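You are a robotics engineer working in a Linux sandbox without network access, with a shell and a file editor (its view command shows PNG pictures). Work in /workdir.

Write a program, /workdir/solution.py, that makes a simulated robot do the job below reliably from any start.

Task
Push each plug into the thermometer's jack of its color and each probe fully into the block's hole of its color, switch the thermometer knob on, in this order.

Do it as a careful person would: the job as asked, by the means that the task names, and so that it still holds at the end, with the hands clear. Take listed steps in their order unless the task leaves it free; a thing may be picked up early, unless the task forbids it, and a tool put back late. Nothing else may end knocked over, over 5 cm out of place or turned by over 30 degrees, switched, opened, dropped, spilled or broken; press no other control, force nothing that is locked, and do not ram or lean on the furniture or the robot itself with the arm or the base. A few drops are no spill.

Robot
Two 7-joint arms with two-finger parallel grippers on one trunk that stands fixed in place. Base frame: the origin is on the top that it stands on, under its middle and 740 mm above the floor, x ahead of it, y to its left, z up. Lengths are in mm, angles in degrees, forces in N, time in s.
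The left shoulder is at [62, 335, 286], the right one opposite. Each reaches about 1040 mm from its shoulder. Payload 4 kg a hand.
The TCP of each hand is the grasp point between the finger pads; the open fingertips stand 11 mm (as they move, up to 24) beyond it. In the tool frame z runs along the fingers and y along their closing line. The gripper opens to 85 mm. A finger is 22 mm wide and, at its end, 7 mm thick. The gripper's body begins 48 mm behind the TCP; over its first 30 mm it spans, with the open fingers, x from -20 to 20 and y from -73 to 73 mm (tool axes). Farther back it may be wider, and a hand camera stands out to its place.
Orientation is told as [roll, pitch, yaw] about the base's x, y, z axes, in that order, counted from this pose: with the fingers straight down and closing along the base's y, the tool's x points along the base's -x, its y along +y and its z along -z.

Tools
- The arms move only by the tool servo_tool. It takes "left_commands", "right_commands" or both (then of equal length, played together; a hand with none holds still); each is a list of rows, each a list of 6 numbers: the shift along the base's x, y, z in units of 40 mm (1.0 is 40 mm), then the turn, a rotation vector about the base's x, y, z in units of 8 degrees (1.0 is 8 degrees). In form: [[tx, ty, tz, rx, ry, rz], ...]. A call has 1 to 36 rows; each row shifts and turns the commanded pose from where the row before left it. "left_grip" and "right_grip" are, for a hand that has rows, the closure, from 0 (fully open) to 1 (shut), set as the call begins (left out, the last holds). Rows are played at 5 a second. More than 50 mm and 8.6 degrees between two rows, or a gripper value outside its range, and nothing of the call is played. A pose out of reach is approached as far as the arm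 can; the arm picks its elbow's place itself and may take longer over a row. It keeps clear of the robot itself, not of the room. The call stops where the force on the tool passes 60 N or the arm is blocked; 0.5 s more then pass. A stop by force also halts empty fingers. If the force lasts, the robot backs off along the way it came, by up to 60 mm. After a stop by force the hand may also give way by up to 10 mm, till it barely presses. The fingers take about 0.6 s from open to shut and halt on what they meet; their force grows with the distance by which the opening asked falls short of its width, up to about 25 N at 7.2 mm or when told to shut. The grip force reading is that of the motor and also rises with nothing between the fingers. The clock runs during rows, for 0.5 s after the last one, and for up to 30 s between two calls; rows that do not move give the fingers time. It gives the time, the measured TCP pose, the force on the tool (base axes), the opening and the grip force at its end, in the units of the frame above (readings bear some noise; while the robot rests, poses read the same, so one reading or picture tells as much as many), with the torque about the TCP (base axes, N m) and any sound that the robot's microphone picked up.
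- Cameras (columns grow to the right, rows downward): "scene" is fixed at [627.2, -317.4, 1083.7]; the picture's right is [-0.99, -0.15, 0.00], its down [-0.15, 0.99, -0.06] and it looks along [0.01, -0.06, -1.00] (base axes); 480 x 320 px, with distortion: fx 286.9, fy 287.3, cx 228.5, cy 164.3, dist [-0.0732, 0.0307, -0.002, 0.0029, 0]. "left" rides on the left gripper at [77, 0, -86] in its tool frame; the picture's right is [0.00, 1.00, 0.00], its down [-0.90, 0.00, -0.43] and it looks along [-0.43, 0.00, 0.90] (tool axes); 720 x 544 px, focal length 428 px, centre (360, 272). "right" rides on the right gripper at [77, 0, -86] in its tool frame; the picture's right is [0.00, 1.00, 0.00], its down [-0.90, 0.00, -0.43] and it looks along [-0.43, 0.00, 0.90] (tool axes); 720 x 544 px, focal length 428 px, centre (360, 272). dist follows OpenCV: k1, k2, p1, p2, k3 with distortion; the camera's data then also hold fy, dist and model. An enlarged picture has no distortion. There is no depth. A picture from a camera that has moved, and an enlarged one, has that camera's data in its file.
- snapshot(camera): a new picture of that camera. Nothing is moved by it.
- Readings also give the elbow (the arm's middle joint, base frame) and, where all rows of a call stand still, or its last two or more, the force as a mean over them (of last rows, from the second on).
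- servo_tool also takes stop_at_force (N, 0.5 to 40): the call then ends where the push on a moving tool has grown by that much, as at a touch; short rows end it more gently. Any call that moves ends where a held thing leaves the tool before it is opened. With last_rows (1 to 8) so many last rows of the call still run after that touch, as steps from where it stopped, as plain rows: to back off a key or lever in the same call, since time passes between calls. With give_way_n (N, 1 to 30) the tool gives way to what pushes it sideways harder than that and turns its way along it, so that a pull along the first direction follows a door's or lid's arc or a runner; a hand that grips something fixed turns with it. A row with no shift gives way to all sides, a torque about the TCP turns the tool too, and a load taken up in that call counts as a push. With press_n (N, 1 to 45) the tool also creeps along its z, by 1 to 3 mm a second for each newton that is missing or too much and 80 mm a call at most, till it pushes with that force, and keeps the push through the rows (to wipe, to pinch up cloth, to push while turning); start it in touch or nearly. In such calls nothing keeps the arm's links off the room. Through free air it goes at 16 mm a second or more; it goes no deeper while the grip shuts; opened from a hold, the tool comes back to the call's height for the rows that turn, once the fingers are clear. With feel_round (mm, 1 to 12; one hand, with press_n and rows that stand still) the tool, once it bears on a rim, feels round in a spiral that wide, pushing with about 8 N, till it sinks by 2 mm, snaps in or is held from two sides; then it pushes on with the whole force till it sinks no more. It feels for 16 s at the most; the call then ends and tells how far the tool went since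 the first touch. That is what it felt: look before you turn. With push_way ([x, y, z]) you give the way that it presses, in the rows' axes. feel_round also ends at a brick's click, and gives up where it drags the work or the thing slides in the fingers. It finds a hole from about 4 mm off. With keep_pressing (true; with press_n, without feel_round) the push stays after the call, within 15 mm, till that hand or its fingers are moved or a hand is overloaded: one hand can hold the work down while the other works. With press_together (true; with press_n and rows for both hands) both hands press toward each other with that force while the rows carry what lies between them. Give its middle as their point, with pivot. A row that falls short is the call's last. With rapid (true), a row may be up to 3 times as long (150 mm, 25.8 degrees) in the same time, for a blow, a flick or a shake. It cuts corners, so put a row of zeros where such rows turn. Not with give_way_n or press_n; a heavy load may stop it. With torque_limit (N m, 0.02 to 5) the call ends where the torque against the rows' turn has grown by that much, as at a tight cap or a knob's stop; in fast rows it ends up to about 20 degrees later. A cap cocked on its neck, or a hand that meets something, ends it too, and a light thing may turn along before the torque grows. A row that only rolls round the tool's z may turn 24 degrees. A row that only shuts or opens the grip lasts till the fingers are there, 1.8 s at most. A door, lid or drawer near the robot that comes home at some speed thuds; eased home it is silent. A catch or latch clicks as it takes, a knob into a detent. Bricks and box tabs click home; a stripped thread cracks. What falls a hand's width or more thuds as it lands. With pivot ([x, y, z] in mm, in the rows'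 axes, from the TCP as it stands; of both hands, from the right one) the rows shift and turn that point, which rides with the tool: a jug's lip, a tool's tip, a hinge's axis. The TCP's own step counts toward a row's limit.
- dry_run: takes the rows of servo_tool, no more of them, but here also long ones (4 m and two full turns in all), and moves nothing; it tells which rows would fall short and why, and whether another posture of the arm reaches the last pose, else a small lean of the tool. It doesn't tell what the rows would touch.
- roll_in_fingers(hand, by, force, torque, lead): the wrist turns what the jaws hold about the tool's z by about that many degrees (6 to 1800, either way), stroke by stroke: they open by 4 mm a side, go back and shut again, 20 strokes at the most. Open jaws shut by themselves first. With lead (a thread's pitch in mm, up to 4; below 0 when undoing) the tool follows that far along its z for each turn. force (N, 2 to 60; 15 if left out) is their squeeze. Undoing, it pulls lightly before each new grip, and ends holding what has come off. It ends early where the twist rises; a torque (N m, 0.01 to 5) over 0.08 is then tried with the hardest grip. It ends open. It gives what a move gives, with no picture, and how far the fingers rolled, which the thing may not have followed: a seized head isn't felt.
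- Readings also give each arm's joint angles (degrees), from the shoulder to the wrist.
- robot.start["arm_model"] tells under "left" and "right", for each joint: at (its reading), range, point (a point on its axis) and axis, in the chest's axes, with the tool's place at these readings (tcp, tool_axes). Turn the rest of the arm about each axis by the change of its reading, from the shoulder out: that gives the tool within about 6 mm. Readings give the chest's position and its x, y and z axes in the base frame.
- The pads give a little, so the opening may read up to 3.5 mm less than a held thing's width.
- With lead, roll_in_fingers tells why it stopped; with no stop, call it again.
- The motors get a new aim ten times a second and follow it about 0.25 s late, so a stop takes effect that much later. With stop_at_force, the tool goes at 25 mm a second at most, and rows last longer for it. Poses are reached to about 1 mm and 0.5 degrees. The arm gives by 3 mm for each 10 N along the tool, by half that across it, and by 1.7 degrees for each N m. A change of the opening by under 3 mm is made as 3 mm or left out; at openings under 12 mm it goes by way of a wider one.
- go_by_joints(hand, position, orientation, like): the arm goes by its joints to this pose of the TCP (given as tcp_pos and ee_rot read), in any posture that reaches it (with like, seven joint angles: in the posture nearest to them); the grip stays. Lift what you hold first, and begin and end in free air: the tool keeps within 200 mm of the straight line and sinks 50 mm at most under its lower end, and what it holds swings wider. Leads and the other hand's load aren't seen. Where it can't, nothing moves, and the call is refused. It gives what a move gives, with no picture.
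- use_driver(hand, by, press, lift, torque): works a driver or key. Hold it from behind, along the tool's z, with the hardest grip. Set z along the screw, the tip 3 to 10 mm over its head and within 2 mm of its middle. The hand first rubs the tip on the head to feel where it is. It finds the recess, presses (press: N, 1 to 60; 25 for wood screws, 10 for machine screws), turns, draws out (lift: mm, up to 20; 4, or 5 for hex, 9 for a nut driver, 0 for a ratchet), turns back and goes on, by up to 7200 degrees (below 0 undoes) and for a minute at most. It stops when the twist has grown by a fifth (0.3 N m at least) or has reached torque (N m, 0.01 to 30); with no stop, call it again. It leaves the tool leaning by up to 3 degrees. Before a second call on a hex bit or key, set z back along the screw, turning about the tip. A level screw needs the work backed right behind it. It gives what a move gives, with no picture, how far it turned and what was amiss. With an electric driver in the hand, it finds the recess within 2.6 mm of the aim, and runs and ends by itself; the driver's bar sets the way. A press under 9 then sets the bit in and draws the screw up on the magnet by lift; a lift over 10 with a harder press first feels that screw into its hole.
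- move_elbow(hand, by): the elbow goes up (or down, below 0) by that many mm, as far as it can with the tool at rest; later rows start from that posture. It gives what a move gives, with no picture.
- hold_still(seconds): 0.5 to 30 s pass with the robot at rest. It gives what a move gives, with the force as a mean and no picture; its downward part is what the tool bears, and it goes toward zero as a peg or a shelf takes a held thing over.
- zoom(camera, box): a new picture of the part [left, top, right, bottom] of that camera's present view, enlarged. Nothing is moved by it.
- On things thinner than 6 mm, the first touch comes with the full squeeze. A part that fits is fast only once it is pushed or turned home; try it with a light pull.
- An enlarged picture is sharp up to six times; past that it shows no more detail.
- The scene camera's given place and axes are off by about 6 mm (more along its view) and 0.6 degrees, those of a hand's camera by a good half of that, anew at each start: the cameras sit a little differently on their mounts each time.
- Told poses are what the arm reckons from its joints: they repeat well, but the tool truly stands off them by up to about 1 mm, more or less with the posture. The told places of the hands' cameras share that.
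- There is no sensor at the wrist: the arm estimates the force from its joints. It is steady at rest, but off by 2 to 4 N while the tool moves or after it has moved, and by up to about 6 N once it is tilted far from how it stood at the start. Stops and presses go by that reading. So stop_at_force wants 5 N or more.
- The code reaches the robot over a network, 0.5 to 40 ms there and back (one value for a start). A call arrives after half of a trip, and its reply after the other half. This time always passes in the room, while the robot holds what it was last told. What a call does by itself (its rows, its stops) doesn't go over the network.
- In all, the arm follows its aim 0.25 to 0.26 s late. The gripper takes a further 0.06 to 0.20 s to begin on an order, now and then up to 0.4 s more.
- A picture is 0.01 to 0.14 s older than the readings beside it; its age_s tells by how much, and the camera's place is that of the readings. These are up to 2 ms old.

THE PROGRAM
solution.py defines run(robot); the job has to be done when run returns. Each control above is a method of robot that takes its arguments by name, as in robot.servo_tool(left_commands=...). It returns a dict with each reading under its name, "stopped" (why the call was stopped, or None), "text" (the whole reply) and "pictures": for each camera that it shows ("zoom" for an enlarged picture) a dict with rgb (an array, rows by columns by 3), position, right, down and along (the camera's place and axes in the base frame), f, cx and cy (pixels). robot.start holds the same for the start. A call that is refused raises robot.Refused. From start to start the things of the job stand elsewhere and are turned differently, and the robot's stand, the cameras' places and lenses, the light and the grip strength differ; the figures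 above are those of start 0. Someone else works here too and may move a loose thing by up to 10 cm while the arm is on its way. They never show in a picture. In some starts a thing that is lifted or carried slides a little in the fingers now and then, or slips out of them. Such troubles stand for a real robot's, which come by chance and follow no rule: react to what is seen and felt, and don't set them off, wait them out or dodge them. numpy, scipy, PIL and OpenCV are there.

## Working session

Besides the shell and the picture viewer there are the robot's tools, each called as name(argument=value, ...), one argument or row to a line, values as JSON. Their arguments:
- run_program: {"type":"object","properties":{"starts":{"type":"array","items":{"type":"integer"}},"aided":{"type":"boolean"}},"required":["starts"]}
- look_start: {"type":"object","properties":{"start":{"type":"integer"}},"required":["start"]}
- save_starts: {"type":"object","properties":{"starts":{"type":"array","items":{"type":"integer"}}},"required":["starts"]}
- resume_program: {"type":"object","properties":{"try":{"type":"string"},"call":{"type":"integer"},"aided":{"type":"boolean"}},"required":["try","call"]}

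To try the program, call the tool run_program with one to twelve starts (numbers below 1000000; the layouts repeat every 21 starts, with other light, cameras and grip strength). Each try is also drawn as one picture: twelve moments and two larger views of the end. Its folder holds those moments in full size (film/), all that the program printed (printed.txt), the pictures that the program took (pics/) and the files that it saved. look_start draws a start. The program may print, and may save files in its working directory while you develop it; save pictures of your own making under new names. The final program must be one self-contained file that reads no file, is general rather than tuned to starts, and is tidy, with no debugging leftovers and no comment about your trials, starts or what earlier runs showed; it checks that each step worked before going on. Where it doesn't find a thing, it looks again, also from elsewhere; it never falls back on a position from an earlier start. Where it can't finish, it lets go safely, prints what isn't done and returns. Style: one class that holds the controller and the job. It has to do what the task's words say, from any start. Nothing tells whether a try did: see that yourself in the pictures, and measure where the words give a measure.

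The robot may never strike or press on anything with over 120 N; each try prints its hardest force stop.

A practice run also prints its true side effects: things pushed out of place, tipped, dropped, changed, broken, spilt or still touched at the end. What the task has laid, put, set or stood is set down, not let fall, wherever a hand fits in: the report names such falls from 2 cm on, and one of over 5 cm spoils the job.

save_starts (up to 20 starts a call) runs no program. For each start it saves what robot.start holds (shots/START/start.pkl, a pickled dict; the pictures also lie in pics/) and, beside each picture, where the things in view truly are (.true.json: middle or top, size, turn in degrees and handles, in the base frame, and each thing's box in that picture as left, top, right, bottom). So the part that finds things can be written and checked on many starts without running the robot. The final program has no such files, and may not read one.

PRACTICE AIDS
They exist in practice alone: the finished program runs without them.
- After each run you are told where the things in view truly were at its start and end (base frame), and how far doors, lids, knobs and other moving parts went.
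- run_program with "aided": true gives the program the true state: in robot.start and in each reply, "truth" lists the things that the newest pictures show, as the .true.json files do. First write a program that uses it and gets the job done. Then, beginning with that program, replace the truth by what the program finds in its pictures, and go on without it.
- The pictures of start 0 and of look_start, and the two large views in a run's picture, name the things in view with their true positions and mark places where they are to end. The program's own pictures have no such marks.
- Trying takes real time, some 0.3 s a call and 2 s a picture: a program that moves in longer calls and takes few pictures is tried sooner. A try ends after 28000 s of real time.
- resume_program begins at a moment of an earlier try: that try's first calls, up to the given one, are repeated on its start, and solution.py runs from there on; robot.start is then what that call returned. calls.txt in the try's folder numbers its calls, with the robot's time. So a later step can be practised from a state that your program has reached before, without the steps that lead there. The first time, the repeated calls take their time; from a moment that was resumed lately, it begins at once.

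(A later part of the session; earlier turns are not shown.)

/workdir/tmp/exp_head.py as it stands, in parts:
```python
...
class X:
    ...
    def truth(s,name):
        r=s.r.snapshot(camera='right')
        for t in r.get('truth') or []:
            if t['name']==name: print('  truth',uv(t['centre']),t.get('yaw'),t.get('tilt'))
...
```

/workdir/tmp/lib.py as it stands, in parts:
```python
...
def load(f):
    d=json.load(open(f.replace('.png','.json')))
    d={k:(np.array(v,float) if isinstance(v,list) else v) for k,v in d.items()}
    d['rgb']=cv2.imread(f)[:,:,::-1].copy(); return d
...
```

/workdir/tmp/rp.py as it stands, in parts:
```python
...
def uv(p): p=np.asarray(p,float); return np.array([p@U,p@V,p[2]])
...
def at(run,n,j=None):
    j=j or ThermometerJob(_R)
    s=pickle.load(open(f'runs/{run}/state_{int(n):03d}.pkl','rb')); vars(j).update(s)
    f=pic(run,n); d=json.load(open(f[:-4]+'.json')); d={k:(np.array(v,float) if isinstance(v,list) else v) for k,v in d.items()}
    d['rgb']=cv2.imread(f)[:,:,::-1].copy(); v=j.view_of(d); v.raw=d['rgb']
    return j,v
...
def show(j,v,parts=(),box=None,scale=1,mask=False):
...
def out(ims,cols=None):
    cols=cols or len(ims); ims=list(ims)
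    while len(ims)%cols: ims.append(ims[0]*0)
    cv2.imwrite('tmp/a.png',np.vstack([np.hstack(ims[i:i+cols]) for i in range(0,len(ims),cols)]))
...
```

```bash
cd /workdir && tail -c +29001 src/e_job.py; cat src/z_dev.py
```

```text
# ---------------- dev wrapper
import time, functools, traceback, pickle
np.set_printoptions(precision=1, suppress=True, linewidth=220)
_U=np.array([1,-1,0])/2**.5;_V=np.array([1,1,0])/2**.5
def _uv(p): p=np.asarray(p,float); return np.array([p@_U,p@_V,p[2]])
_f=open('log.txt','w')
def LOG(*a): print(*a,file=_f,flush=True)
def _fmt(x):
    if isinstance(x,Record):
        d=vars(x)
        if 'axis' in d: return '<%s %s c=%s hd=%.0f sl=%.0f%s>'%(x.colour,x.kind,_uv(x.centre),ThermometerJob.wrap(ThermometerJob.bearing(x.axis)+45),np.degrees(np.arcsin(np.clip(x.axis[2],-1,1))),' m=%.2f'%x.misfit if 'misfit' in d else '')
        if 'lean' in d: return '<grip %d %d %d r%d cost %.0f>'%(x.lean,x.twist,x.slide,x.roll,d.get('cost',-1))
        if 'rays' in d: return '<view %s>'%d.get('n')
        if 'order' in d: return '<rack %s %s %.1f>'%(x.kind,_uv(x.centre),x.yaw+45)
    if isinstance(x,(tuple,list)): return '('+','.join(map(_fmt,x))+')'
    if isinstance(x,np.ndarray) and x.shape==(3,): return str(_uv(x))
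    if isinstance(x,float): return '%.2f'%x
    return str(x)
class _Robot:
    def __init__(s,r): s.r=r; s.n=0; s.start=r.start; s.Refused=r.Refused; s.truth={}
    def __getattr__(s,name):
        def call(**k):
            s.n+=1
            out=getattr(s.r,name)(**k)
            for t in out.get('truth') or []: s.truth[t['name']]=t
            if 'right_tcp_pos' in out:
                kk={a:(len(b) if 'commands' in a else round(b,2) if isinstance(b,float) else b) for a,b in k.items()}
                LOG('    #%d t=%.0f'%(s.n,out['t']),name[:5],*['%s=%s'%(a.replace('right_','')[:7],b) for a,b in kk.items()],_uv(out['right_tcp_pos']),'q',np.round(out['right_joint angles']).astype(int),'F',_uv(out.get('right_mean force',out['right_force'])),'w',out['right_grip_width'],(out['stopped'] or '')[:90],*[l for l in out['text'].split('\n') if 'heard' in l])
            else: LOG('    #%d'%s.n,name,k.get('camera'))
            return out
        return call
def _wrap(name):
    f=getattr(ThermometerJob,name)
    @functools.wraps(f)
    def g(self,*a,**k):
        if name in _ENTER: LOG('>',name,_fmt(a))
        try: r=f(self,*a,**k)
        except ThermometerJob.Setback as e:
            if not hasattr(e,'logged'): LOG('!!',name,e); e.logged=1
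            raise
        if name=='look':
            r.n=self.robot.n; self._last=r.tool
            pickle.dump(dict(tcp=self.tcp,axes=self.axes,opening=self.opening,mount=self.mount,held=self.held,racks=dict(self.racks),seated=set(self.seated),table=self.table,truth=dict(self.robot.truth)),open('state_%03d.pkl'%r.n,'wb'))
        elif name in _EXIT:
            LOG('<',name,_fmt(r))
            p=r[0] if name=='inspect' else r
            if isinstance(p,Record) and hasattr(p,'axis'):
                t=self.robot.truth.get(p.colour+' '+p.kind)
                if t: LOG('  truth',_uv(t['centre']),'hd',t['yaw']+135,'tilt',t.get('tilt'),'err',_uv(p.centre-p.axis*(2 if p.kind=='plug' else 30)-t['centre']))
        if name=='touch_top':
            p=self.in_room(self.held,(self.tcp,self.axes)); h=self.held; tc=self._last[0]+self._last[1]@h.centre; ax=self._last[1]@h.axis
            t=self.robot.truth.get(p.colour+' '+p.kind)
            if t: LOG('  touched err',_uv(tc-ax*(2 if p.kind=='plug' else 30)-t['centre']))
        if name=='survey': LOG('mount',self.mount,_fmt(list(self.racks.values())),self.table.yaw)
        if name=='sweep': LOG('loose',_fmt(list(self.loose.values())))
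        return r
    setattr(ThermometerJob,name,g)
_ENTER="survey sweep brush draw_out inspect hover pick lay_down seat install switch_on tow go_home".split()
_EXIT='inspect choose_grip fit_held calibrate find_hole cord_near standing_out find_knob enter hover lead_order'.split()
for _n in set(_ENTER+_EXIT+['look','touch_top']):
    if hasattr(ThermometerJob,_n): _wrap(_n)
def run(robot):
    t=time.time()
    try: ThermometerJob(_Robot(robot)).run()
    except Exception as e: print('ENDED',repr(e)[:80]); LOG(traceback.format_exc())
    print('real %.0f s'%(time.time()-t))
```

```bash
cd /workdir && cat tmp/t42.py; cat tmp/lg.py tmp/ev.py tmp/mk.py src/x_one.py src/x_order.py; cat tmp/ed.py; ls runs | tail -15
```

```text
import re,glob,sys,numpy as np
P=lambda l:np.array(re.search(r'\[([^\]]*)\] q',l)[1].split(),float)
n={'plug':0,'probe':0}
for pat in sys.argv[1:]:
  for run in sorted(glob.glob(f'runs/{pat}')):
    L=open(run+'/log.txt').read().split('\n')
    for i,l in enumerate(L):
        m=re.match(r'< fit_held <(\w+) (\w+)',l)
        if m: name=m[1],m[2]; err=L[i+1][L[i+1].find('tilt'):]
        if l.startswith('< enter'):
            n[name[1]]+=1
            if 'feel_ro' in L[i-1]: print(run[5:],L[i-1].split()[0],*name,l[8:],(P(L[i-1])-P(L[i-2])).round(1),err)
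print(n)
# lg.py run a b [w]: log between calls a and b
import sys,re
L=open(f'runs/{sys.argv[1]}/log.txt').read().split('\n'); a,b=int(sys.argv[2]),int(sys.argv[3]); n=0; w=int(sys.argv[4]) if len(sys.argv)>4 else 130
for l in L:
    m=re.match(r' +#(\d+)',l)
    if m: n=int(m[1])
    if a<=n<=b:
        l=re.sub(r'stopped in row \d+ \(right hand\)','STOP',re.sub(r' q \[[^\]]*\]| servo| push_wa=\[0, 0, -1\]|command=| t=\d+| right','',l))
        print(re.sub(r' +',' ',l.replace('the force on the tool changed by as much as was asked; the','touch'))[:w])
# ev.py run a b: event lines only
import sys,re
L=open(f'runs/{sys.argv[1]}/log.txt').read().split('\n'); a,b=int(sys.argv[2]),int(sys.argv[3]); n=0; o=[]
for l in L:
    m=re.match(r' +#(\d+)',l)
    if m: n=int(m[1])
    if a<=n<=b:
        l=re.sub(r' +',' ',l)
        if 'heard' in l: o.append('%d %s'%(n,l.split('heard: ')[1]))
        if re.match(r'> (install|pick|lay_down|tow|switch|clear|pull)|!!|< (inspect|fit_held|enter|standing|find_knob)',l):
            l=re.sub(r'<view \d+>|cost -1|^[<>] |c=|[()]','',l); o.append(('\n' if l.startswith('install') else '')+'%d %s'%(n,l))
        if len(sys.argv)>4 and l.startswith(' truth'): o.append(l[l.index('tilt'):])
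print(' | '.join(o))
# mk.py run state_n "held or None" "code": dev build that resumes with that state
import sys,pickle,os
s=pickle.load(open(f'runs/{sys.argv[1]}/state_{int(sys.argv[2]):03d}.pkl','rb')); s={k:s[k] for k in('mount','racks','seated','table')}
os.system('./build.sh x_one.py >/dev/null'); open('solution.py','a').write(f'\nSTATE={pickle.dumps(s)!r}\nHELD={sys.argv[3]}\nCODE={sys.argv[4]!r}\n')

def _one(self):
    import pickle
    vars(self).update({k:v for k,v in pickle.loads(STATE).items() if k in('mount','racks','seated','table')})
    if HELD:
        self.held=self.in_tool(self.seated_part(*HELD),(self.tcp,self.axes)); self.held_width=2*self.PARTS[HELD[1]].radius; self.seated.discard(HELD); self.snapped=True
        self.source=self.seated_part(*HELD); self.upward=self.unit(UP*0+[-0.54,0,-0.84]); hole=self.socket(self.racks[HELD[1]],HELD[0])
    exec(CODE,globals(),locals())
ThermometerJob.run=_one

_run0=ThermometerJob.run
def _run(self):
    _run0(self); self.look_at(self.table_point(0,230),330,10)
ThermometerJob.run=_run
def sub(f,old,new,cnt=1):
    s=open(f).read(); assert s.count(old)>=1,(f,old); open(f,'w').write(s.replace(old,new) if cnt==0 else s.replace(old,new,cnt))
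def between(f,a,b,new):
    s=open(f).read(); i=s.index(a); k=s.index(b,i) if b else len(s); open(f,'w').write(s[:i]+new+s[k:])
H,I,G,C,D,J,Z=['/workdir/src/'+n for n in 'a_head.py a2_init.py b_geom.py c_see.py d_move.py e_job.py z_dev.py'.split()]
017_start4
018_start4
019_start0
019_start1
019_start10
019_start12
019_start17
019_start2
019_start3
019_start4
019_start6
019_start7
019_start8
019_start9
020_start4
```

```bash
cd /workdir && grep -n "def " src/c_see.py && sed -n '/def fit_held/,$p' src/c_see.py
```

```text
3:    def view_of(self, picture):
34:    def finger_reach(opening):
39:    def mounted(view, mount):
45:    def project(view, points):
49:    def sample(self, view, image, points):
54:    def plane_grid(self, centre, half, step=1.0, yaw=0.0):
61:    def on_level(origin, rays, height):
66:    def find_rack(self, view, kind, near, half, known=None):
93:    def disc_middles(self, view, rack):
118:    def disc_errors(self, view, mount, discs, top, pose):
123:    def refine_rack(self, view, rack):
135:    def calibrate(self, sightings):
141:        def errors(x):
152:    def find_table(self, view, rack):
169:    def outside(self, origin, rays, part, pin=False):
185:    def patch(self, view, part, margin):
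200:    def fit_outline(self, views, shape, spread):
210:            def cover(patch, part):
214:            def errors(x):
232:    def fit_lying(self, views, part, free):
236:        def shape(x):
244:    def within(self, rack, points, margin=0.0):
251:    def seated_part(self, colour, kind):
255:    def find_parts(self, view, colour):
291:    def fit_held(self, first, second, hole):
321:        def shape(x):
326:        def errors(x, soft, keep):
349:    def find_hole(self, view, colour, near):
355:        def mean(image, zone):
363:    def standing_out(self, sightings, colour, kind):
385:    def cord_near(self, view, colour, hole):
    def fit_held(self, first, second, hole):
        """The held part, in the room, fitted to two views with different things behind it.

        Its body is the colour that both views share, and what changes between them lies behind
        it. Its rear face is brighter than its side. A needle shows against the disc round `hole`.
        """
        part, axes = self.in_room(self.held, second.tool), second.tool[1]
        size, origin = self.PARTS[part.kind], second.origin
        ways = np.stack([part.axis, axes[:, 1], np.cross(part.axis, axes[:, 1])])
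        scale = np.linalg.norm(part.centre - origin) / second.f
        body = np.minimum(1.5 * np.minimum(first.masks[part.colour], second.masks[part.colour]), 1)
        change = np.linalg.norm(2 * np.log(first.rgb / second.rgb), axis=2)
        # Between the pads the body mirrors the fingers, so colour that is missing counts little
        # unless something behind it shows there. The cord does not count at all.
        behind = 0.2 + 0.8 * np.clip((change - 0.5) / 0.4, 0, 1)
        thick = cv2.morphologyEx(body, cv2.MORPH_OPEN, cv2.getStructuringElement(cv2.MORPH_ELLIPSE, (21, 21)))
        thick[int(self.project(second, part.centre + size.half * part.axis)[1]):] = 1
        window = np.s_[190:450:2, 310:410]
        free = ((second.open > 0) & (body < thick + 0.3))[window]
        rays, body, behind = second.rays[window][free] @ second.axes.T, body[window][free], behind[window][free]
        disc = self.plane_grid(hole, 12.5, 0.5)
        radius = np.linalg.norm(disc - hole, axis=2)
        others = sum(mask for name, mask in second.masks.items() if name != part.colour)
        shown = ((radius > 3.8) & (radius < 12.5) & (self.sample(second, second.open - others, disc) > 0.7)
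                 & (part.kind == "probe"))
        disc_rays = self.unit(disc - origin)[shown]
        bare = 1 - self.sample(second, second.masks[part.colour], disc)[shown]
        arc = np.radians(np.arange(-50, 51, 10))[:, None]
        shades = {soft: cv2.GaussianBlur(first.shade + second.shade, (0, 0), 1.5 * soft) / 2 for soft in (1.5, 0.5)}

        def shape(x):
            axis = self.unit(self.turn(axes[:, 1], x[3]) @ part.axis + np.radians(x[4]) * axes[:, 1])
            return Record(colour=part.colour, kind=part.kind, axis=axis,
                          centre=part.centre + x[:3] @ ways + size.half / 2 * (part.axis - axis))

        def errors(x, soft, keep):
            trial = shape(x)
            miss = 0.5 - 0.5 * np.tanh(self.outside(origin, rays[keep], trial) / soft) - body[keep]
            miss *= np.where(miss > 0, behind[keep], 1.0)
            needle = 0.5 - 0.5 * np.tanh(self.outside(origin, disc_rays, trial, True) / soft) - bare
            spokes = np.cos(arc) * np.cross(axes[:, 1], trial.axis) + np.sin(arc) * axes[:, 1]
            rim = trial.centre + (size.half - 0.7) * trial.axis + np.stack(
                [(size.radius + step) * spokes for step in (-0.5 - soft / 2, 0.5 + soft / 2)])
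            face, side = self.sample(second, shades[soft], rim)
            return np.concatenate([1.4 * scale * miss, 0.5 * needle, 2 * np.exp(2 * np.minimum(side - face, 0)),
                                   np.arcsinh(x / (2.5, 2.0, 1.0, 5.0, 0.7))])

        fits = []
        for slide, pitch in product((0, -8, 8), (0, -6, 6, -15, 15, -28, 28)):
            x = np.array([slide, 0, 0, pitch, 0], float)
            for soft, margin in ((1.5, 9), (0.5, 3)):
                keep = self.outside(origin, rays, shape(x)) < margin
                x = least_squares(lambda y: errors(x + y - 1, soft, keep), np.ones(5), method="lm", diff_step=0.1,
                                  max_nfev=70, xtol=1e-3, ftol=1e-3).x + x - 1
            fits.append((np.sum(errors(x, 0.5, np.s_[:]) ** 2), *x))
        misfit, *x = min(fits)
        return Record(**vars(shape(np.array(x))), misfit=misfit)

    def find_hole(self, view, colour, near):
        """The middle of a socket's dark hole in its bright rim, or None where it does not show."""
        step = 0.2
        grid = self.plane_grid(near, 13, step)
        radius = np.hypot(*np.mgrid[-30:31, -30:31]) * step

        def mean(image, zone):
            return cv2.filter2D(self.sample(view, image, grid), -1, (zone / zone.sum()).astype(np.float32))[30:-30, 30:-30]

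        contrast = mean(view.shade, (radius > 2.3) & (radius < 2.9)) - mean(view.shade, radius < 1.8)
        disc = mean(view.masks[colour], radius > 4) * mean(1 - view.masks[colour], radius < 2.8)
        y, x = np.unravel_index((contrast + disc).argmax(), disc.shape)
        return grid[y + 30, x + 30] if contrast[y, x] > 0.3 and disc[y, x] > 0.3 else None

    def standing_out(self, sightings, colour, kind):
        """How far a part stands out of its socket, by its rear end in (view, rack) pairs.

        None if it is not seen there.
        """
        size = self.PARTS[kind]
        steps = np.mgrid[-2.8:3:0.7, -2.8:3:0.7, -2:size.pin + 1:0.5].reshape(3, -1).T
        scores = -0.003 * np.sum(steps[:, :2] ** 2, 1)
        for view, rack in sightings:
            end = self.socket(rack, colour) + (2 * size.half - 1.5) * UP
            across = self.unit(np.cross(UP, view.origin - end))
            arc = np.radians(np.r_[-145:146:10])
            spokes = np.outer(np.cos(arc), np.cross(across, UP)) + np.outer(np.sin(arc), across)
            inner = np.vstack([end + (size.radius - 0.9) * spokes] + [
                end + rise * UP + side * width * across for side in (-1, 1) for rise, width in ((7, 2.2), (9, 1.8))])
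            outer = inner + 1.6 * np.vstack([spokes, -across, -across, across, across])
            inner, outer = inner + steps[:, None], outer + steps[:, None]
            edge = np.linalg.norm(self.sample(view, view.rgb, inner) - self.sample(view, view.rgb, outer), axis=2)
            inside, around = (self.sample(view, view.masks[colour], points) for points in (inner, outer))
            scores += (inside * (np.minimum(edge / 5, 1) + 1 - around)).mean(1) / 2 / len(sightings)
        return float(steps[scores.argmax(), 2]) if scores.max() > 0.28 else None

    def cord_near(self, view, colour, hole):
        """Whether another lead's cord shows where a part in this hole would pinch it."""
        grid = self.plane_grid(hole + 1.5 * UP, 9, 0.5)
        near = np.linalg.norm(grid - hole, axis=2) < 8.5
        others = sum(mask for name, mask in view.masks.items() if name != colour) * view.open
        return np.sum(self.sample(view, others, grid)[near] > 0.7) > 30
```

```bash
cd /workdir && python3 tmp/lg.py 019_start3 368 410 150; echo; python3 tmp/lg.py 019_start9 374 400 150
```

```text
 #368 3 [774.7 60.5 43. ] F [-0.3 -0.8 0.6] w 25.2 
 #369 7 stop_at=6 [773.9 60.2 26.4] F [-2.6 -1.2 3.7] w 25.2 
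 #370 4 grip=1.0 [775.1 60.3 26.8] F [-1.3 -0.4 4.1] w 13.7 
 #371 4 [774.5 59.9 69.2] F [-1.3 -0.6 -1.5] w 13.7 
> seat ()
 #372 22 [619.7 145.2 237.7] F [-0.1 1.5 0.3] w 13.3 
 #373 snapshot
 #374 11 [637.5 283.9 205.4] F [1.3 2. 0.9] w 13.3 
 #375 snapshot
< find_hole [622.4 309.5 80. ]
< fit_held <red probe c=[639.4 303.4 193.1] hd=77 sl=89 m=47.61>
 truth [639.9 303.3 164. ] hd -35.0 tilt 1 err [-0.6 -0.3 -0.9]
< cord_near False
 #376 2 [614.3 290.2 192.9] F [0.9 1.9 0.2] w 13.3 
 #377 9 stop_at=6 [613.8 291. 180.8] F [1.1 0.5 1.7] w 13.7 STOP: touch 
 #378 1 [614. 290.1 184.9] F [1.6 0.3 0. ] w 13.7 
 touched err [22.7 -7. 20.2]
 #379 2 [620.8 290.8 185.3] F [0.8 0.7 1.2] w 13.7 
 #380 5 stop_at=6 [620.6 291. 180.8] F [0.1 0.9 2.1] w 13.7 STOP: touch 
 #381 3 press_n=10 feel_ro=4 [620.7 292.3 178.2] F [0.8 0.7 7.7] w 13.7 
< enter False
> draw_out ([622.4 309.5 80. ])
 #382 6 press_n=4 [620.6 292.2 178.3] F [3. 1.1 4.5] w 13.7 
 #383 4 give_wa=4 [620.4 291.8 196.4] F [1.3 1.5 0.2] w 13.7 
 #384 3 give_wa=4 [620.1 291.8 208.6] F [0.8 0.4 0.4] w 13.7 
 #385 10 [619.6 145.5 236.5] F [ 0.3 0.9 -1.2] w 13.7 
 #386 snapshot
 #387 11 [637. 285. 204.8] F [ 0.6 1.1 -0.1] w 13.7 
 #388 snapshot
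< find_hole [632.1 309.6 80. ]
< fit_held <red probe c=[638.4 296.5 208.9] hd=-90 sl=86 m=72.13>
 truth [639.9 303.3 166. ] hd -19.0 tilt 2 err [-1.5 -4.8 12.9]
 #389 2 [637.2 298.7 179.1] F [-0.1 0.5 4.2] w 13.7 
 #390 9 stop_at=6 [637.7 298.5 179. ] F [0.1 1.9 2.5] w 13.7 STOP: touch 
 #391 9 stop_at=6 [637.2 297.5 178.8] F [-0.1 1.5 2.8] w 13.7 STOP: touch 
 #392 9 stop_at=6 [637.2 297.8 178.6] F [0.3 2.1 0.6] w 13.7 STOP: touch 
 #393 1 [637.5 297.6 183.5] F [ 0.6 1.3 -0.1] w 13.7 
 #394 1 [625.2 297.8 178.8] F [0.2 0.9 3.2] w 13.7 
 #395 9 stop_at=6 [624.2 298.5 178.4] F [0.4 1.2 2.7] w 13.7 STOP: touch 
 #396 9 stop_at=6 [624.3 298.8 178.1] F [-0.6 0.8 2.5] w 13.7 STOP: touch 
 #397 9 stop_at=6 [624. 298.4 177.5] F [-0.4 1.3 2.1] w 13.7 STOP: touch 
 #398 1 [624.1 297.8 182.6] F [0.4 0.9 0.3] w 13.7 
 touched err [12.2 -8.8 24.4]
> brush ([632.1 309.6 80. ],[-0.1 -1. 0. ],16)
 #399 2 [630.7 295.6 178.4] F [-0.1 0.4 -0.7] w 13.7 
 #400 2 [630.2 294. 178.2] F [-0.1 1.1 -0.4] w 13.7 
 #401 36 [644.2 301.7 178. ] F [0.4 0.5 0.4] w 13.7 
 #402 10 [628.7 278.7 178.2] F [0.4 1.4 0.7] w 13.7 
 #403 1 [628.7 278.4 193.7] F [-0.4 1.2 1.2] w 13.7 
 #404 4 [636.5 289.8 201.2] F [0.4 0.6 0.7] w 13.7 
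 #405 snapshot
< find_hole [632.6 310.2 80. ]
< fit_held <red probe c=[638.4 304.7 198.4] hd=52 sl=87 m=77.54>
 truth [639.2 302.6 162. ] hd -21.0 tilt 10 err [-1.9 0.7 6.5]
< cord_near False
 #406 2 [625. 295.4 183.4] F [1.1 0.6 1.7] w 13.7 
 #407 9 stop_at=6 [624.8 296.6 177.2] F [1.8 2.1 1.6] w 13.7 STOP: touch 
 #408 1 [624.9 295.3 181.6] F [ 1.6 1. -0.2] w 13.7 
 touched err [ 8.8 -4.2 19.2]
 #409 2 [630. 293.2 181.2] F [1.8 0.4 1.2] w 13.7 
 #410 5 stop_at=6 [629.7 294.9 176.7] F [2.1 0.1 0.7] w 13.7 STOP: touch 

 #374 7 stop_at=6 [843.1 114.5 25.8] F [-0.8 0. 3.3] w 25.2 
 #375 4 grip=1.0 [843.2 114.6 26.1] F [ 0.9 -0.9 3.5] w 13.7 
 #376 4 [842.9 114.2 68.8] F [-0.4 0.9 -0.8] w 13.7 
> seat ()
 #377 21 [650.8 137.2 231.2] F [-1. -1.1 -1.2] w 13.7 
 #378 snapshot
 #379 11 [664.6 276. 201.2] F [-2.6 -1.5 -1.4] w 13.7 
 #380 snapshot
< find_hole [659.9 301.1 80. ]
< fit_held <yellow probe c=[665.9 295.8 192.9] hd=154 sl=89 m=48.88>
 truth [666.1 295.6 164. ] hd 11.0 tilt 1 err [ 0.1 0.1 -1.1]
< cord_near False
 #381 2 [652.7 281.9 189.5] F [-0.6 -0.3 -0.3] w 13.7 
 #382 9 stop_at=6 [652.7 282.5 176.8] F [-3.5 0.5 0.6] w 13.7 STOP: touch 
 #383 1 [652.7 282.1 181.4] F [-3.8 -0.1 -1.3] w 13.7 
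 touched err [12.8 -5.9 19.1]
 #384 2 [658.5 280.9 181.5] F [-2.5 -0.2 -2.1] w 13.7 
 #385 5 stop_at=6 [659. 281.1 176.8] F [-2.3 0.1 1.2] w 13.7 STOP: touch 
 #386 3 press_n=10 feel_ro=4 [658.5 282.6 174.6] F [-2.2 0.1 6.8] w 13.7 
< enter False
> draw_out ([659.9 301.1 80. ])
 #387 6 press_n=4 [658.4 282.5 174.6] F [0.5 0.2 4.1] w 13.7 
 #388 4 give_wa=4 [657.3 281.6 192.3] F [-1.3 0.8 -1.5] w 13.7 
 #389 3 give_wa=4 [657.3 281.6 204.4] F [-3. 2.1 -0.6] w 13.7 
 #390 10 [650.3 136.7 232.2] F [-1.6 -1.9 -2. ] w 13.7 
 #391 snapshot
 #392 11 [664.8 276.2 200.7] F [-2.8 -0.9 -1.1] w 13.7 
 #393 snapshot
< find_hole [659.5 301.3 80. ]
< fit_held <yellow probe c=[665.8 296.9 192.8] hd=71 sl=87 m=49.21>
 truth [665.4 294.9 165. ] hd 19.0 tilt 3 err [-0.1 0.7 -2.2]
 #394 1 [665.2 279.4 188.9] F [-3.3 -0.4 -0.1] w 13.7 
 #395 9 stop_at=6 [665.4 280.2 174.3] F [-1.7 -0.8 0.3] w 13.7 STOP: touch 
 #396 1 [665.5 279.7 178.7] F [-2.4 -0.8 -1.3] w 13.7 
 #397 1 [651.7 280.4 188.3] F [-1.9 1.2 -2.3] w 13.7 
 #398 9 stop_at=6 [652. 281.1 174. ] F [-3.5 -1.2 2.5] w 13.7 STOP: touch 
 #399 1 [651.8 280.7 178.8] F [-2.8 0.7 -0.1] w 13.7 
 touched err [12. -4.8 20.4]
> brush ([659.5 301.3 80. ],[-0.1 -1. 0. ],16)
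 #400 2 [658.7 280. 175.3] F [-1.3 0.7 -1. ] w 13.7 
```

```bash
cd /workdir && python3 tmp/t42.py '019_*' | grep -v plug | cut -c1-150; python3 - <<'E'
import pickle,sys
sys.path.insert(0,'tmp')
s=pickle.load(open('runs/019_start3/state_375.pkl','rb'))
for k,v in s['truth'].items(): print(k,{a:b for a,b in v.items() if a not in('name','box')})
E
```

```text
019_start0 #376 yellow probe False [-0.5  1.  -2.3] tilt 2 err [ 3.2  4.  -0.9]
019_start0 #472 green probe False [-0.8  1.5 -3. ] tilt 3 err [ 3.1  3.  -1.9]
019_start0 #499 green probe False [ 0.1 -0.5 -2.9] tilt 2 err [ 2.7  3.5 -0.7]
019_start0 #524 green probe False [-0.4 -0.1 -2.9] tilt 1 err [ 3.2  3.7 -1.5]
019_start0 #550 green probe True [ -0.3  -0.2 -37.7] tilt 2 err [ 2.5  3.2 -1.3]
019_start0 #585 purple probe False [ 0.3  1.  -3. ] tilt 0 err [2.9 1.8 0.1]
019_start0 #611 purple probe False [ 0.1  1.9 -2.9] tilt 2 err [ 3.7  3.4 -1.4]
019_start1 #294 blue probe True [  0.5  -0.3 -36.3] tilt 3 err [ 0.1  1.8 -4.4]
019_start1 #331 red probe False [-0.7  0.4 -4. ] tilt 0 err [ 0.3  1.2 -0.6]
019_start12 #371 red probe False [ 0.4  1.  -2.9] tilt 1 err [-0.8  1.2 -0.5]
019_start12 #397 red probe False [ 0.1  0.6 -2.9] tilt 2 err [-0.9  2.  -1.2]
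019_start2 #385 yellow probe False [-0.2  1.9 -2.7] tilt 1 err [-0.9  2.2  0. ]
019_start2 #410 yellow probe False [-0.2  2.  -3.3] tilt 2 err [-1.4  2.4 -2. ]
019_start2 #435 yellow probe False [ 0.3  0.8 -3.4] tilt 2 err [-1.4  2.8 -0.9]
019_start2 #461 yellow probe False [-1.2  1.4 -3.7] tilt 3 err [-0.7  1.5 -0.3]
019_start2 #488 yellow probe True [-2.9 -2.7 -6.7] tilt 2 err [-0.4  3.  -2. ]
019_start2 #644 purple probe False [ 0.3  0.3 -2.3] tilt 1 err [-0.4  7.5 -9.9]
019_start2 #675 purple probe True [  0.6  -0.3 -36.5] tilt 1 err [-0.6  2.6 -1.4]
019_start3 #381 red probe False [ 0.1  1.3 -2.6] tilt 1 err [-0.6 -0.3 -0.9]
019_start3 #411 red probe False [ 5.6 -1.6 -4.7] tilt 10 err [-1.9  0.7  6.5]
019_start3 #440 red probe False [ 0.4 -0.1 -2.5] tilt 1 err [-1.5  0.5 -0.2]
019_start3 #477 red probe False [-0.5  0.9 -3. ] tilt 1 err [ 0.1 -0.7  1. ]
019_start3 #553 yellow probe False [-0.3  1.3 -3.1] tilt 1 err [-0.7  0.3  0.2]
019_start3 #580 yellow probe False [-0.4 -0.4 -2.7] tilt 3 err [-0.3 -0.  -0.3]
019_start3 #605 yellow probe False [-0.3 -0.2 -2.9] tilt 3 err [-0.9 -0.2 -0.2]
019_start3 #631 yellow probe False [-0.6  0.9 -2.8] tilt 3 err [-0.1 -0.3 -0.3]
019_start3 #690 green probe False [-0.1  0.1 -2.8] tilt 0 err [-0.9  0.2 -0.8]
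019_start3 #715 green probe False [ 0.  -0.2 -2.8] tilt 2 err [-0.4  0.9 -4.1]
019_start3 #741 green probe True [ -2.   -1.1 -38.1] tilt 2 err [-0.5 -0.8  0.1]
019_start4 #370 yellow probe False [-0.1  0.3 -2.4] tilt 1 err [-0.4  1.4  1.3]
019_start7 #379 red probe False [ 0.5  1.5 -2.1] tilt 0 err [ 1.2  0.8 -3.1]
019_start7 #404 red probe False [-0.5  1.8 -2.6] tilt 1 err [ 1.3  1.3 -3.1]
019_start7 #480 yellow probe False [-0.1  1.2 -2.6] tilt 0 err [ 1.4  0.5 -0.9]
019_start7 #544 green probe False [ 0.1  0.4 -2.5] tilt 1 err [ 1.   1.  -2.2]
019_start7 #571 green probe False [-0.4  1.7 -2.5] tilt 2 err [ 1.1  1.2 -1.4]
019_start7 #661 green probe False [ 0.   1.  -3.6] tilt 2 err [ 1.3 -0.3 -1.9]
019_start7 #688 green probe False [ 0.2  0.5 -3.4] tilt 1 err [ 1.3  1.2 -3.1]
019_start7 #713 green probe False [ 0.8 -0.4 -3.9] tilt 1 err [ 0.9  2.6 -6.7]
019_start7 #743 green probe False [ 0.2  1.3 -3.1] tilt 1 err [ 0.6  0.6 -2. ]
019_start7 #768 green probe False [ 0.2  1.1 -3. ] tilt 2 err [ 1.   1.  -3.5]
019_start7 #793 green probe False [-1.   0.2 -4. ] tilt 2 err [ 0.8  0.9 -2.6]
019_start7 #818 green probe True [  6.4   0.1 -28.9] tilt 2 err [ 0.6  1.8 -2.2]
019_start9 #260 blue probe False [-0.9  1.2 -2.3] tilt 1 err [-0.   0.4 -1.9]
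019_start9 #386 yellow probe False [-0.5  1.5 -2.2] tilt 1 err [ 0.1  0.1 -1.1]
019_start9 #413 yellow probe False [ 0.1  1.  -2.3] tilt 1 err [-0.1  0.2 -1.5]
019_start9 #438 yellow probe False [-0.1  1.7 -1.9] tilt 1 err [-0.1  1.1 -1.8]
019_start9 #572 purple probe False [ 0.3  1.4 -2.2] tilt 1 err [-0.5  0.6 -1.2]
019_start9 #597 purple probe False [-0.2  1.1 -2.1] tilt 2 err [ 0.1  0.7 -1.4]
019_start9 #622 purple probe False [ 0.   0.  -2.2] tilt 2 err [ 0.3  0.6 -0.6]
red lead {'centre': [638.0, -324.0, 164.0], 'corners': [[571.0, -304.0, 70.0], [675.0, -388.0, 166.0], [668.0, -238.0, 222.0], [571.0, -304.0, 70.0]], 'top_z': 242.0}
red plug {'centre': [571.0, -304.0, 46.0], 'size': [12.0, 12.0, 52.0], 'yaw': -57.0, 'tilt': 0, 'foot_top_z': [20.0, 72.0]}
red probe {'centre': [667.0, -238.0, 164.0], 'size': [14.0, 14.0, 120.0], 'yaw': -170.0, 'tilt': 1, 'foot_top_z': [104.0, 224.0]}
yellow lead {'centre': [724.0, -397.0, 86.0], 'corners': [[599.0, -335.0, 70.0], [797.0, -423.0, 9.0], [810.0, -401.0, 43.0], [601.0, -334.0, 78.0]], 'top_z': 124.0}
yellow plug {'centre': [599.0, -335.0, 46.0], 'size': [12.0, 12.0, 52.0], 'yaw': -58.0, 'tilt': 0, 'foot_top_z': [20.0, 72.0]}
yellow probe {'centre': [731.0, -453.0, 7.0], 'size': [14.0, 14.0, 120.0], 'yaw': 116.0, 'tilt': 90, 'foot_top_z': [-3.0, 16.0]}
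green lead {'centre': [585.0, -264.0, 42.0], 'corners': [[438.0, -198.0, 7.0], [627.0, -367.0, 70.0], [644.0, -249.0, 33.0], [438.0, -198.0, 7.0]], 'top_z': 103.0}
green plug {'centre': [627.0, -367.0, 46.0], 'size': [12.0, 12.0, 52.0], 'yaw': -55.0, 'tilt': 0, 'foot_top_z': [20.0, 72.0]}
green probe {'centre': [385.0, -175.0, 7.0], 'size': [14.0, 14.0, 120.0], 'yaw': 65.0, 'tilt': 90, 'foot_top_z': [0.0, 14.0]}
blue lead {'centre': [728.0, -374.0, 98.0], 'corners': [[689.0, -432.0, 88.0], [788.0, -334.0, 91.0], [784.0, -321.0, 108.0], [655.0, -398.0, 70.0]], 'top_z': 161.0}
blue plug {'centre': [655.0, -398.0, 46.0], 'size': [12.0, 12.0, 52.0], 'yaw': -91.0, 'tilt': 0, 'foot_top_z': [20.0, 72.0]}
blue probe {'centre': [750.0, -323.0, 70.0], 'size': [14.0, 14.0, 120.0], 'yaw': 104.0, 'tilt': 0, 'foot_top_z': [10.0, 130.0]}
purple lead {'centre': [642.0, -315.0, 42.0], 'corners': [[496.0, -245.0, 7.0], [683.0, -429.0, 70.0], [699.0, -312.0, 35.0], [496.0, -245.0, 7.0]], 'top_z': 103.0}
purple plug {'centre': [683.0, -429.0, 46.0], 'size': [12.0, 12.0, 52.0], 'yaw': -55.0, 'tilt': 0, 'foot_top_z': [20.0, 72.0]}
purple probe {'centre': [438.0, -240.0, 7.0], 'size': [14.0, 14.0, 120.0], 'yaw': -95.0, 'tilt': 90, 'foot_top_z': [-2.0, 16.0]}
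thermometer knob {'centre': [641.0, -459.0, 43.0], 'moves': 'turns', 'axis': [0.0, 0.0, -1.0], 'pivot': [641.0, -459.0, 34.0], 'now': 0.0, 'shut_open': [0.0, 90.0]}
```

```bash
cd /workdir && cat tmp/rp.py tmp/pv.py; sed -n 1,64p src/c_see.py
```

```text
import sys,pickle,json,glob,re; sys.path.insert(0,'/workdir/tmp')
from job import *
from pv import pic
np.set_printoptions(precision=1,suppress=True,linewidth=200)
U=np.array([1,-1,0])/2**.5;V=np.array([1,1,0])/2**.5
def uv(p): p=np.asarray(p,float); return np.array([p@U,p@V,p[2]])
def xy(u,v,z): return U*u+V*v+UP*z
class _R: start=pickle.load(open('/workdir/shots/0/start.pkl','rb'))
def at(run,n,j=None):
    j=j or ThermometerJob(_R)
    s=pickle.load(open(f'runs/{run}/state_{int(n):03d}.pkl','rb')); vars(j).update(s)
    f=pic(run,n); d=json.load(open(f[:-4]+'.json')); d={k:(np.array(v,float) if isinstance(v,list) else v) for k,v in d.items()}
    d['rgb']=cv2.imread(f)[:,:,::-1].copy(); v=j.view_of(d); v.raw=d['rgb']
    return j,v
def fmt(x): return '<%s %s %s hd=%.0f sl=%.1f m=%.2f>'%(x.colour,x.kind,uv(x.centre),ThermometerJob.wrap(ThermometerJob.bearing(x.axis)+45),np.degrees(np.arcsin(np.clip(x.axis[2],-1,1))),getattr(x,'misfit',0))
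def tru(j,colour,kind):
    t=j.truth.get(colour+' '+kind); return t and 'truth %s hd=%.0f tilt=%s'%(uv(t['centre']),t['yaw']+135,t.get('tilt'))
def mid(p): return uv(p.centre-p.axis*(2 if p.kind=='plug' else 30))
BGR=dict(red=(0,0,255),yellow=(0,255,255),green=(0,255,0),blue=(255,120,0),purple=(255,0,200))
def show(j,v,parts=(),box=None,scale=1,mask=False):
    im=(255*(v.raw[:,:,::-1]/255.)**0.8).astype(np.uint8)
    if mask: im=np.clip(sum(v.masks[k][...,None]*np.array(BGR[k]) for k in BGR)+(1-v.open[...,None])*60,0,255).astype(np.uint8)
    x0,y0,x1,y1=box or (0,0,720,544)
    im=cv2.resize(im[y0:y1,x0:x1],None,fx=scale,fy=scale,interpolation=cv2.INTER_CUBIC)
    rays=(v.rays[y0:y1,x0:x1]@v.axes.T).reshape(-1,3)
    for p in parts:
        for pin in(False,True):
            d=cv2.resize(j.outside(v.origin,rays,p,pin).reshape(y1-y0,x1-x0),im.shape[1::-1])
            cv2.drawContours(im,cv2.findContours((d<0).astype(np.uint8),cv2.RETR_LIST,cv2.CHAIN_APPROX_NONE)[0],-1,(255,255,0) if pin else (255,255,255),1)
    return im
def out(ims,cols=None):
    cols=cols or len(ims); ims=list(ims)
    while len(ims)%cols: ims.append(ims[0]*0)
    cv2.imwrite('tmp/a.png',np.vstack([np.hstack(ims[i:i+cols]) for i in range(0,len(ims),cols)]))
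def picks(run):
    L=open(f'runs/{run}/log.txt').read().split('\n')
    for i,l in enumerate(L):
        m=re.match(r'> pick \(<(\w+) (\w+).*<view (\d+)>,<grip (\S+) (\S+) (\S+)',l)
        if m:
            n=[re.match(r' +#(\d+) snap',k) for k in L[i+1:i+8]]; n=[k for k in n if k]
            if n: yield m[1],m[2],int(m[3]),int(n[0][1]),tuple(map(int,m.groups()[3:]))
# pv.py run scale cols n1 n2 ... [crop=x0,y0,x1,y1]: montage of my pictures by my call number
import sys,glob,cv2,numpy as np,os
def pic(run,n):
    st=sorted(glob.glob(f'runs/{run}/state_*.pkl'),key=lambda s:int(s.split('_')[-1][:-4]))
    ps=sorted([p for p in glob.glob(f'runs/{run}/pics/*_right.png') if not os.path.basename(p).startswith('000_')],key=lambda s:int(os.path.basename(s).split('_')[0]))
    k=max(i for i,s in enumerate(st) if int(s.split('_')[-1][:-4])<=int(n)); return ps[k-len(st)]
if __name__=='__main__':
    a=sys.argv[1:]; crop=[x for x in a if x.startswith('crop=')]; a=[x for x in a if x not in crop]
    run,scale,cols=a[0],float(a[1]),int(a[2]); ims=[]
    if os.path.exists('tmp/a.png'): os.remove('tmp/a.png')
    for n in a[3:]:
        if ':' in n: run,n=n.split(':')
        im=cv2.imread(pic(run,n))
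        if crop: x0,y0,x1,y1=map(int,crop[0][5:].split(',')); im=im[y0:y1,x0:x1]
        im=cv2.resize((255*(im/255.)**0.8).astype(np.uint8),None,fx=scale,fy=scale,interpolation=cv2.INTER_AREA if scale<1 else cv2.INTER_CUBIC)
        cv2.putText(im,f'{run[4:]}:{n}',(3,12),0,0.45,(0,255,255),1); ims.append(im)
    while len(ims)%cols: ims.append(ims[0]*0)
    cv2.imwrite('tmp/a.png',np.vstack([np.hstack(ims[i:i+cols]) for i in range(0,len(ims),cols)]))
    # ------------------------------------------------------------------ pictures

    def view_of(self, picture):
        """A picture with its camera, a soft mask for each colour and the fingers' shadow."""
        rgb = cv2.GaussianBlur(picture["rgb"].astype(np.float32), (0, 0), 0.7) + 6
        red, blue = np.log(rgb[..., 0] / rgb[..., 1]), np.log(rgb[..., 2] / rgb[..., 1])
        wood = np.clip((0.35 * red - 0.6 * blue) / 0.4825, 0, 1)
        vivid = np.hypot(red - 0.35 * wood, blue + 0.6 * wood)
        hue = np.degrees(np.arctan2(blue + 0.3, red - 0.2))
        masks = {name: np.clip((vivid / level - 0.3) / 0.7, 0, 1)
                 * (np.abs(self.wrap(hue - middle)) < width)
                 for name, (middle, width, level) in self.COLOURS.items()}
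        rows, columns = np.indices(red.shape) + 0.5
        rays = self.unit(np.dstack([columns - picture["cx"], rows - picture["cy"],
                                    np.full(red.shape, picture["f"])]))
        told = np.stack([picture[name] for name in ("right", "down", "along")], 1)
        view = Record(rgb=np.sqrt(rgb), shade=np.log(rgb.mean(2)), masks=masks, rays=rays,
                      f=picture["f"], middle=np.array([picture["cx"], picture["cy"]]) - 0.5,
                      told_origin=np.array(picture["position"]), told_axes=told,
                      tool=(self.tcp, self.axes))
        view.origin, view.axes = self.mounted(view, self.mount)
        in_tool = rays @ (self.axes.T @ view.axes).T
        origin = (view.origin - self.tcp) @ self.axes
        hidden = np.zeros(red.shape, bool)
        for face in (12.0, 4.0, -4.0, -12.0):
            reach = (face - origin[0]) / np.minimum(in_tool[..., 0], -1e-3)
            y, z = (origin[k] + reach * in_tool[..., k] for k in (1, 2))
            beside, behind = np.abs(y) - self.opening / 2, self.finger_reach(self.opening) - z
            hidden |= (behind > -1) & (beside > -0.7) & ((beside < 17) | (behind > 32 + face))
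        view.open = (~hidden).astype(np.float32)
        return view

    @staticmethod
    def finger_reach(opening):
        """How far the fingertips stand beyond the TCP."""
        return float(np.interp(opening, [12, 34, 60, 85], [24, 23.3, 19, 11]))

    @staticmethod
    def mounted(view, mount):
        """The camera's place and axes, corrected for how it sits on its mount."""
        return (view.told_origin + view.told_axes @ mount[:3],
                view.told_axes @ Rotation.from_rotvec(mount[3:], degrees=True).as_matrix())

    @staticmethod
    def project(view, points):
        local = (points - view.origin) @ view.axes
        return view.f * local[..., :2] / np.maximum(local[..., 2:], 1.0) + view.middle

    def sample(self, view, image, points):
        """The image's values at a two-dimensional array of points in the room."""
        pixels = np.clip(self.project(view, points), -9, 9999).astype(np.float32)
        return cv2.remap(image, pixels[..., 0], pixels[..., 1], cv2.INTER_LINEAR)

    def plane_grid(self, centre, half, step=1.0, yaw=0.0):
        """A level square of points; columns run along `yaw` and rows to its left."""
        span = np.arange(-half, half + step / 2, step)
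        return (centre + span[None, :, None] * self.heading(yaw)
                + span[:, None, None] * self.heading(yaw + 90))

    @staticmethod
    def on_level(origin, rays, height):
        return origin + rays * ((height - origin[2]) / np.minimum(rays[..., 2:], -1e-3))

    # ------------------------------------------------------------------ thermometer and block
```

```bash
cd /workdir && grep -E '^ *#(38[3-7]|41[1-4]) ' runs/019_start9/log.txt | cut -c1-170; grep -E '^ *(38[4-6])[ :.]' runs/019_start9/calls.txt | cut -c1-400; ls runs/019_start9 | grep -v state_; grep -n "def aim" -A3 src/e_job.py | head -2
```

```text
    #383 t=684 servo command=1 [652.7 282.1 181.4] q [-53  59 -64 109   9   1  56] F [-3.8 -0.1 -1.3] w 13.7 
    #384 t=685 servo command=2 [658.5 280.9 181.5] q [-53  59 -64 109   9   2  56] F [-2.5 -0.2 -2.1] w 13.7 
    #385 t=686 servo command=5 stop_at=6 [659.  281.1 176.8] q [-53  59 -63 109  10   1  56] F [-2.3  0.1  1.2] w 13.7 stopped in row 4 (right hand): the force on the too
    #386 t=703 servo command=3 press_n=10 feel_ro=4 push_wa=[0, 0, -1] [658.5 282.6 174.6] q [-53  60 -63 109  11   0  55] F [-2.2  0.1  6.8] w 13.7 
    #387 t=705 servo command=6 press_n=4 push_wa=[0, 0, -1] [658.4 282.5 174.6] q [-53  60 -63 109  11   0  55] F [0.5 0.2 4.1] w 13.7 
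    #411 t=741 servo command=2 [658.5 280.9 179. ] q [-54  61 -65 110  16  -1  52] F [-2.1 -0.4 -2.2] w 13.7 
    #412 t=743 servo command=5 stop_at=6 [658.8 281.4 174.1] q [-54  62 -64 110  16  -2  52] F [-1.2  1.3 -0.4] w 13.7 stopped in row 4 (right hand): the force on the too
    #413 t=760 servo command=3 press_n=10 feel_ro=4 push_wa=[0, 0, -1] [658.9 282.4 171.8] q [-54  62 -64 110  18  -2  51] F [-2.7 -0.4  6.9] w 13.7 
    #414 t=761 servo command=6 press_n=4 push_wa=[0, 0, -1] [659.  282.5 171.8] q [-54  62 -64 110  18  -2  51] F [-3.9 -0.4  4.1] w 13.7 
384 684.6 s servo_tool
385 686.0 s servo_tool
386 703.1 s servo_tool
calls.txt
film
film.png
log.txt
pics
printed.txt
solution.py
278:    def aim(self, brushing):
279-        """Brings the held part's tip just over its socket, and returns the socket's place.
```

```bash
cd /workdir && cat > tmp/t50.py <<'E'
from rp import *
ims=[]
for run,n in [('019_start9',380),('019_start9',393),('019_start3',375),('019_start3',548),('019_start7',538),('019_start2',380)]:
    import glob
    ns=sorted(int(s.split('_')[-1][:-4]) for s in glob.glob(f'runs/{run}/state_*.pkl')); n=max(k for k in ns if k<=n)
    j,v=at(run,n); print(run,n,[ (k,uv(t['centre'])) for k,t in j.truth.items() if 'block' in k],uv(j.racks['probe'].centre),j.racks['probe'].yaw+45)
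    ims.append(show(j,v,(),(280,230,440,480),2.5))
out(ims,3)
E
cd /workdir && PYTHONPATH=tmp python3 tmp/t50.py
```

```text
Traceback (most recent call last):
  File "/workdir/tmp/t50.py", line 1, in <module>
    from rp import *
  File "/workdir/tmp/rp.py", line 2, in <module>
    from job import *
  File "/workdir/tmp/job.py", line 12, in <module>
    import cv2
ModuleNotFoundError: No module named 'cv2'
```

```bash
cd /workdir && echo $PYTHONPATH; python3 tmp/t50.py
```

```text
019_start9 380 [] [701.2 298.4  80. ] -2.9554634049179285
019_start9 393 [] [701.6 298.7  80. ] -2.965115243494658
019_start3 375 [] [716.  303.3  80. ] -4.198887396981647
019_start3 547 [] [716.2 303.5  80. ] -4.663187469493479
019_start7 537 [] [689.6 290.5  80. ] 2.1643416991536384
019_start2 379 [] [689.9 293.   80. ] -5.368614259631244
```

View /workdir/tmp/a.png

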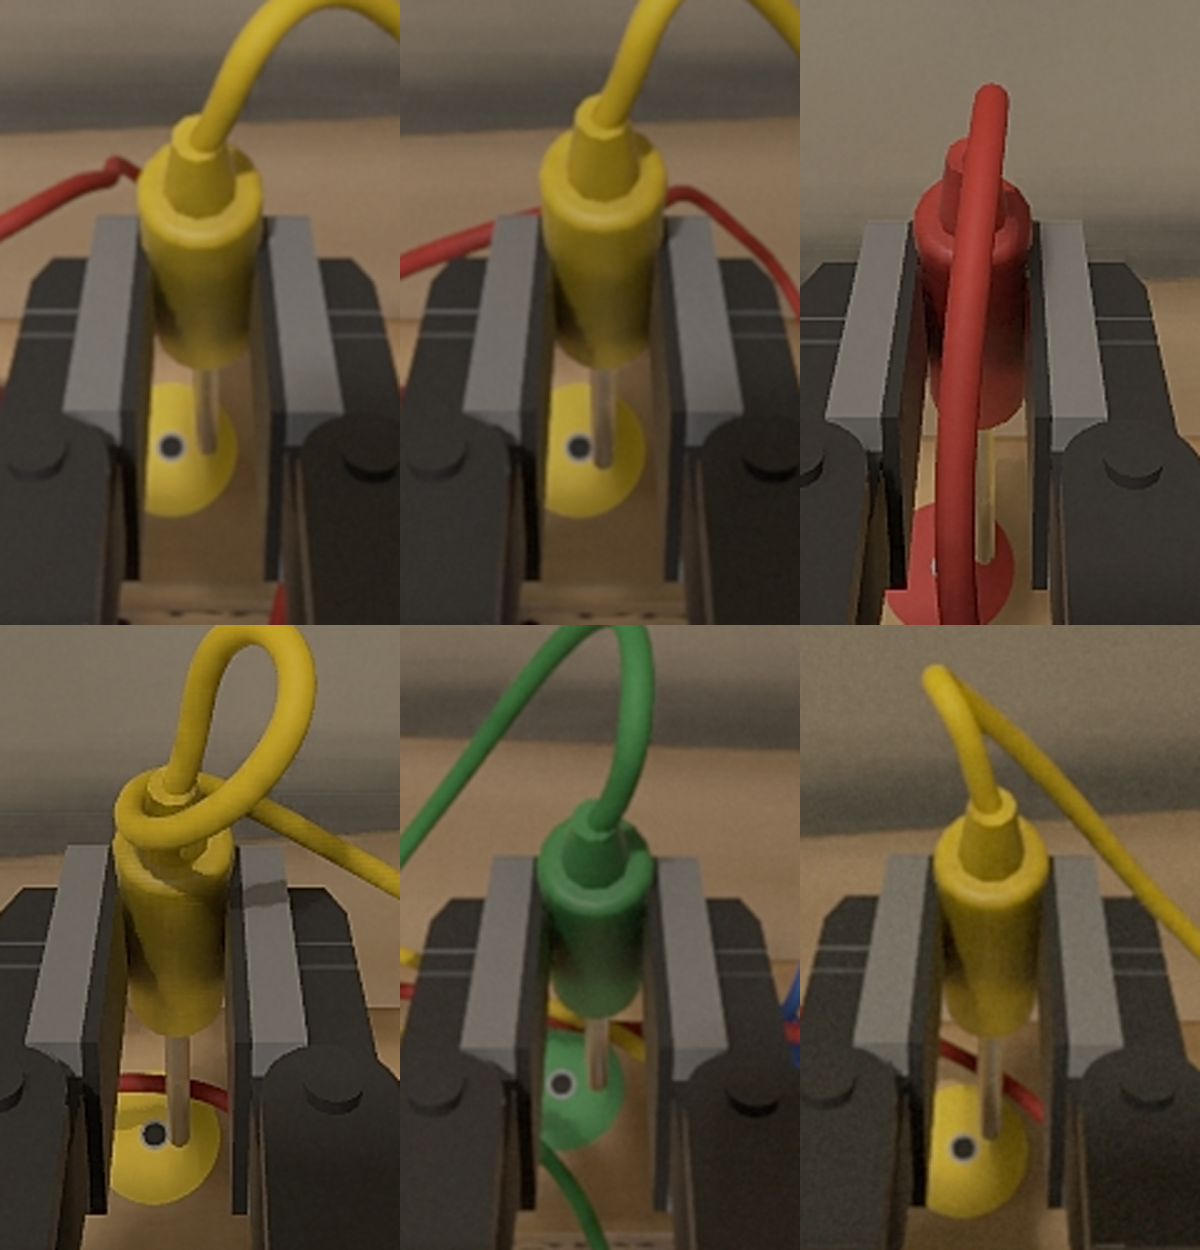

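```bash
cd /workdir && cat > tmp/sol_z.py <<'E'
import numpy as np, cv2
def run(robot):
    for i in range(2):
        r=robot.zoom(camera='right',box=[300,370,420,460])
        p=r['pictures']['zoom']; print({k:v for k,v in p.items() if k!='rgb'},p['rgb'].shape)
        cv2.imwrite('z%d.png'%i,p['rgb'][:,:,::-1])
        robot.servo_tool(right_commands=[[0,0,0.1,0,0,0],[0]*6])
E
cp tmp/sol_z.py solution.py
```

```text
(no output)
```

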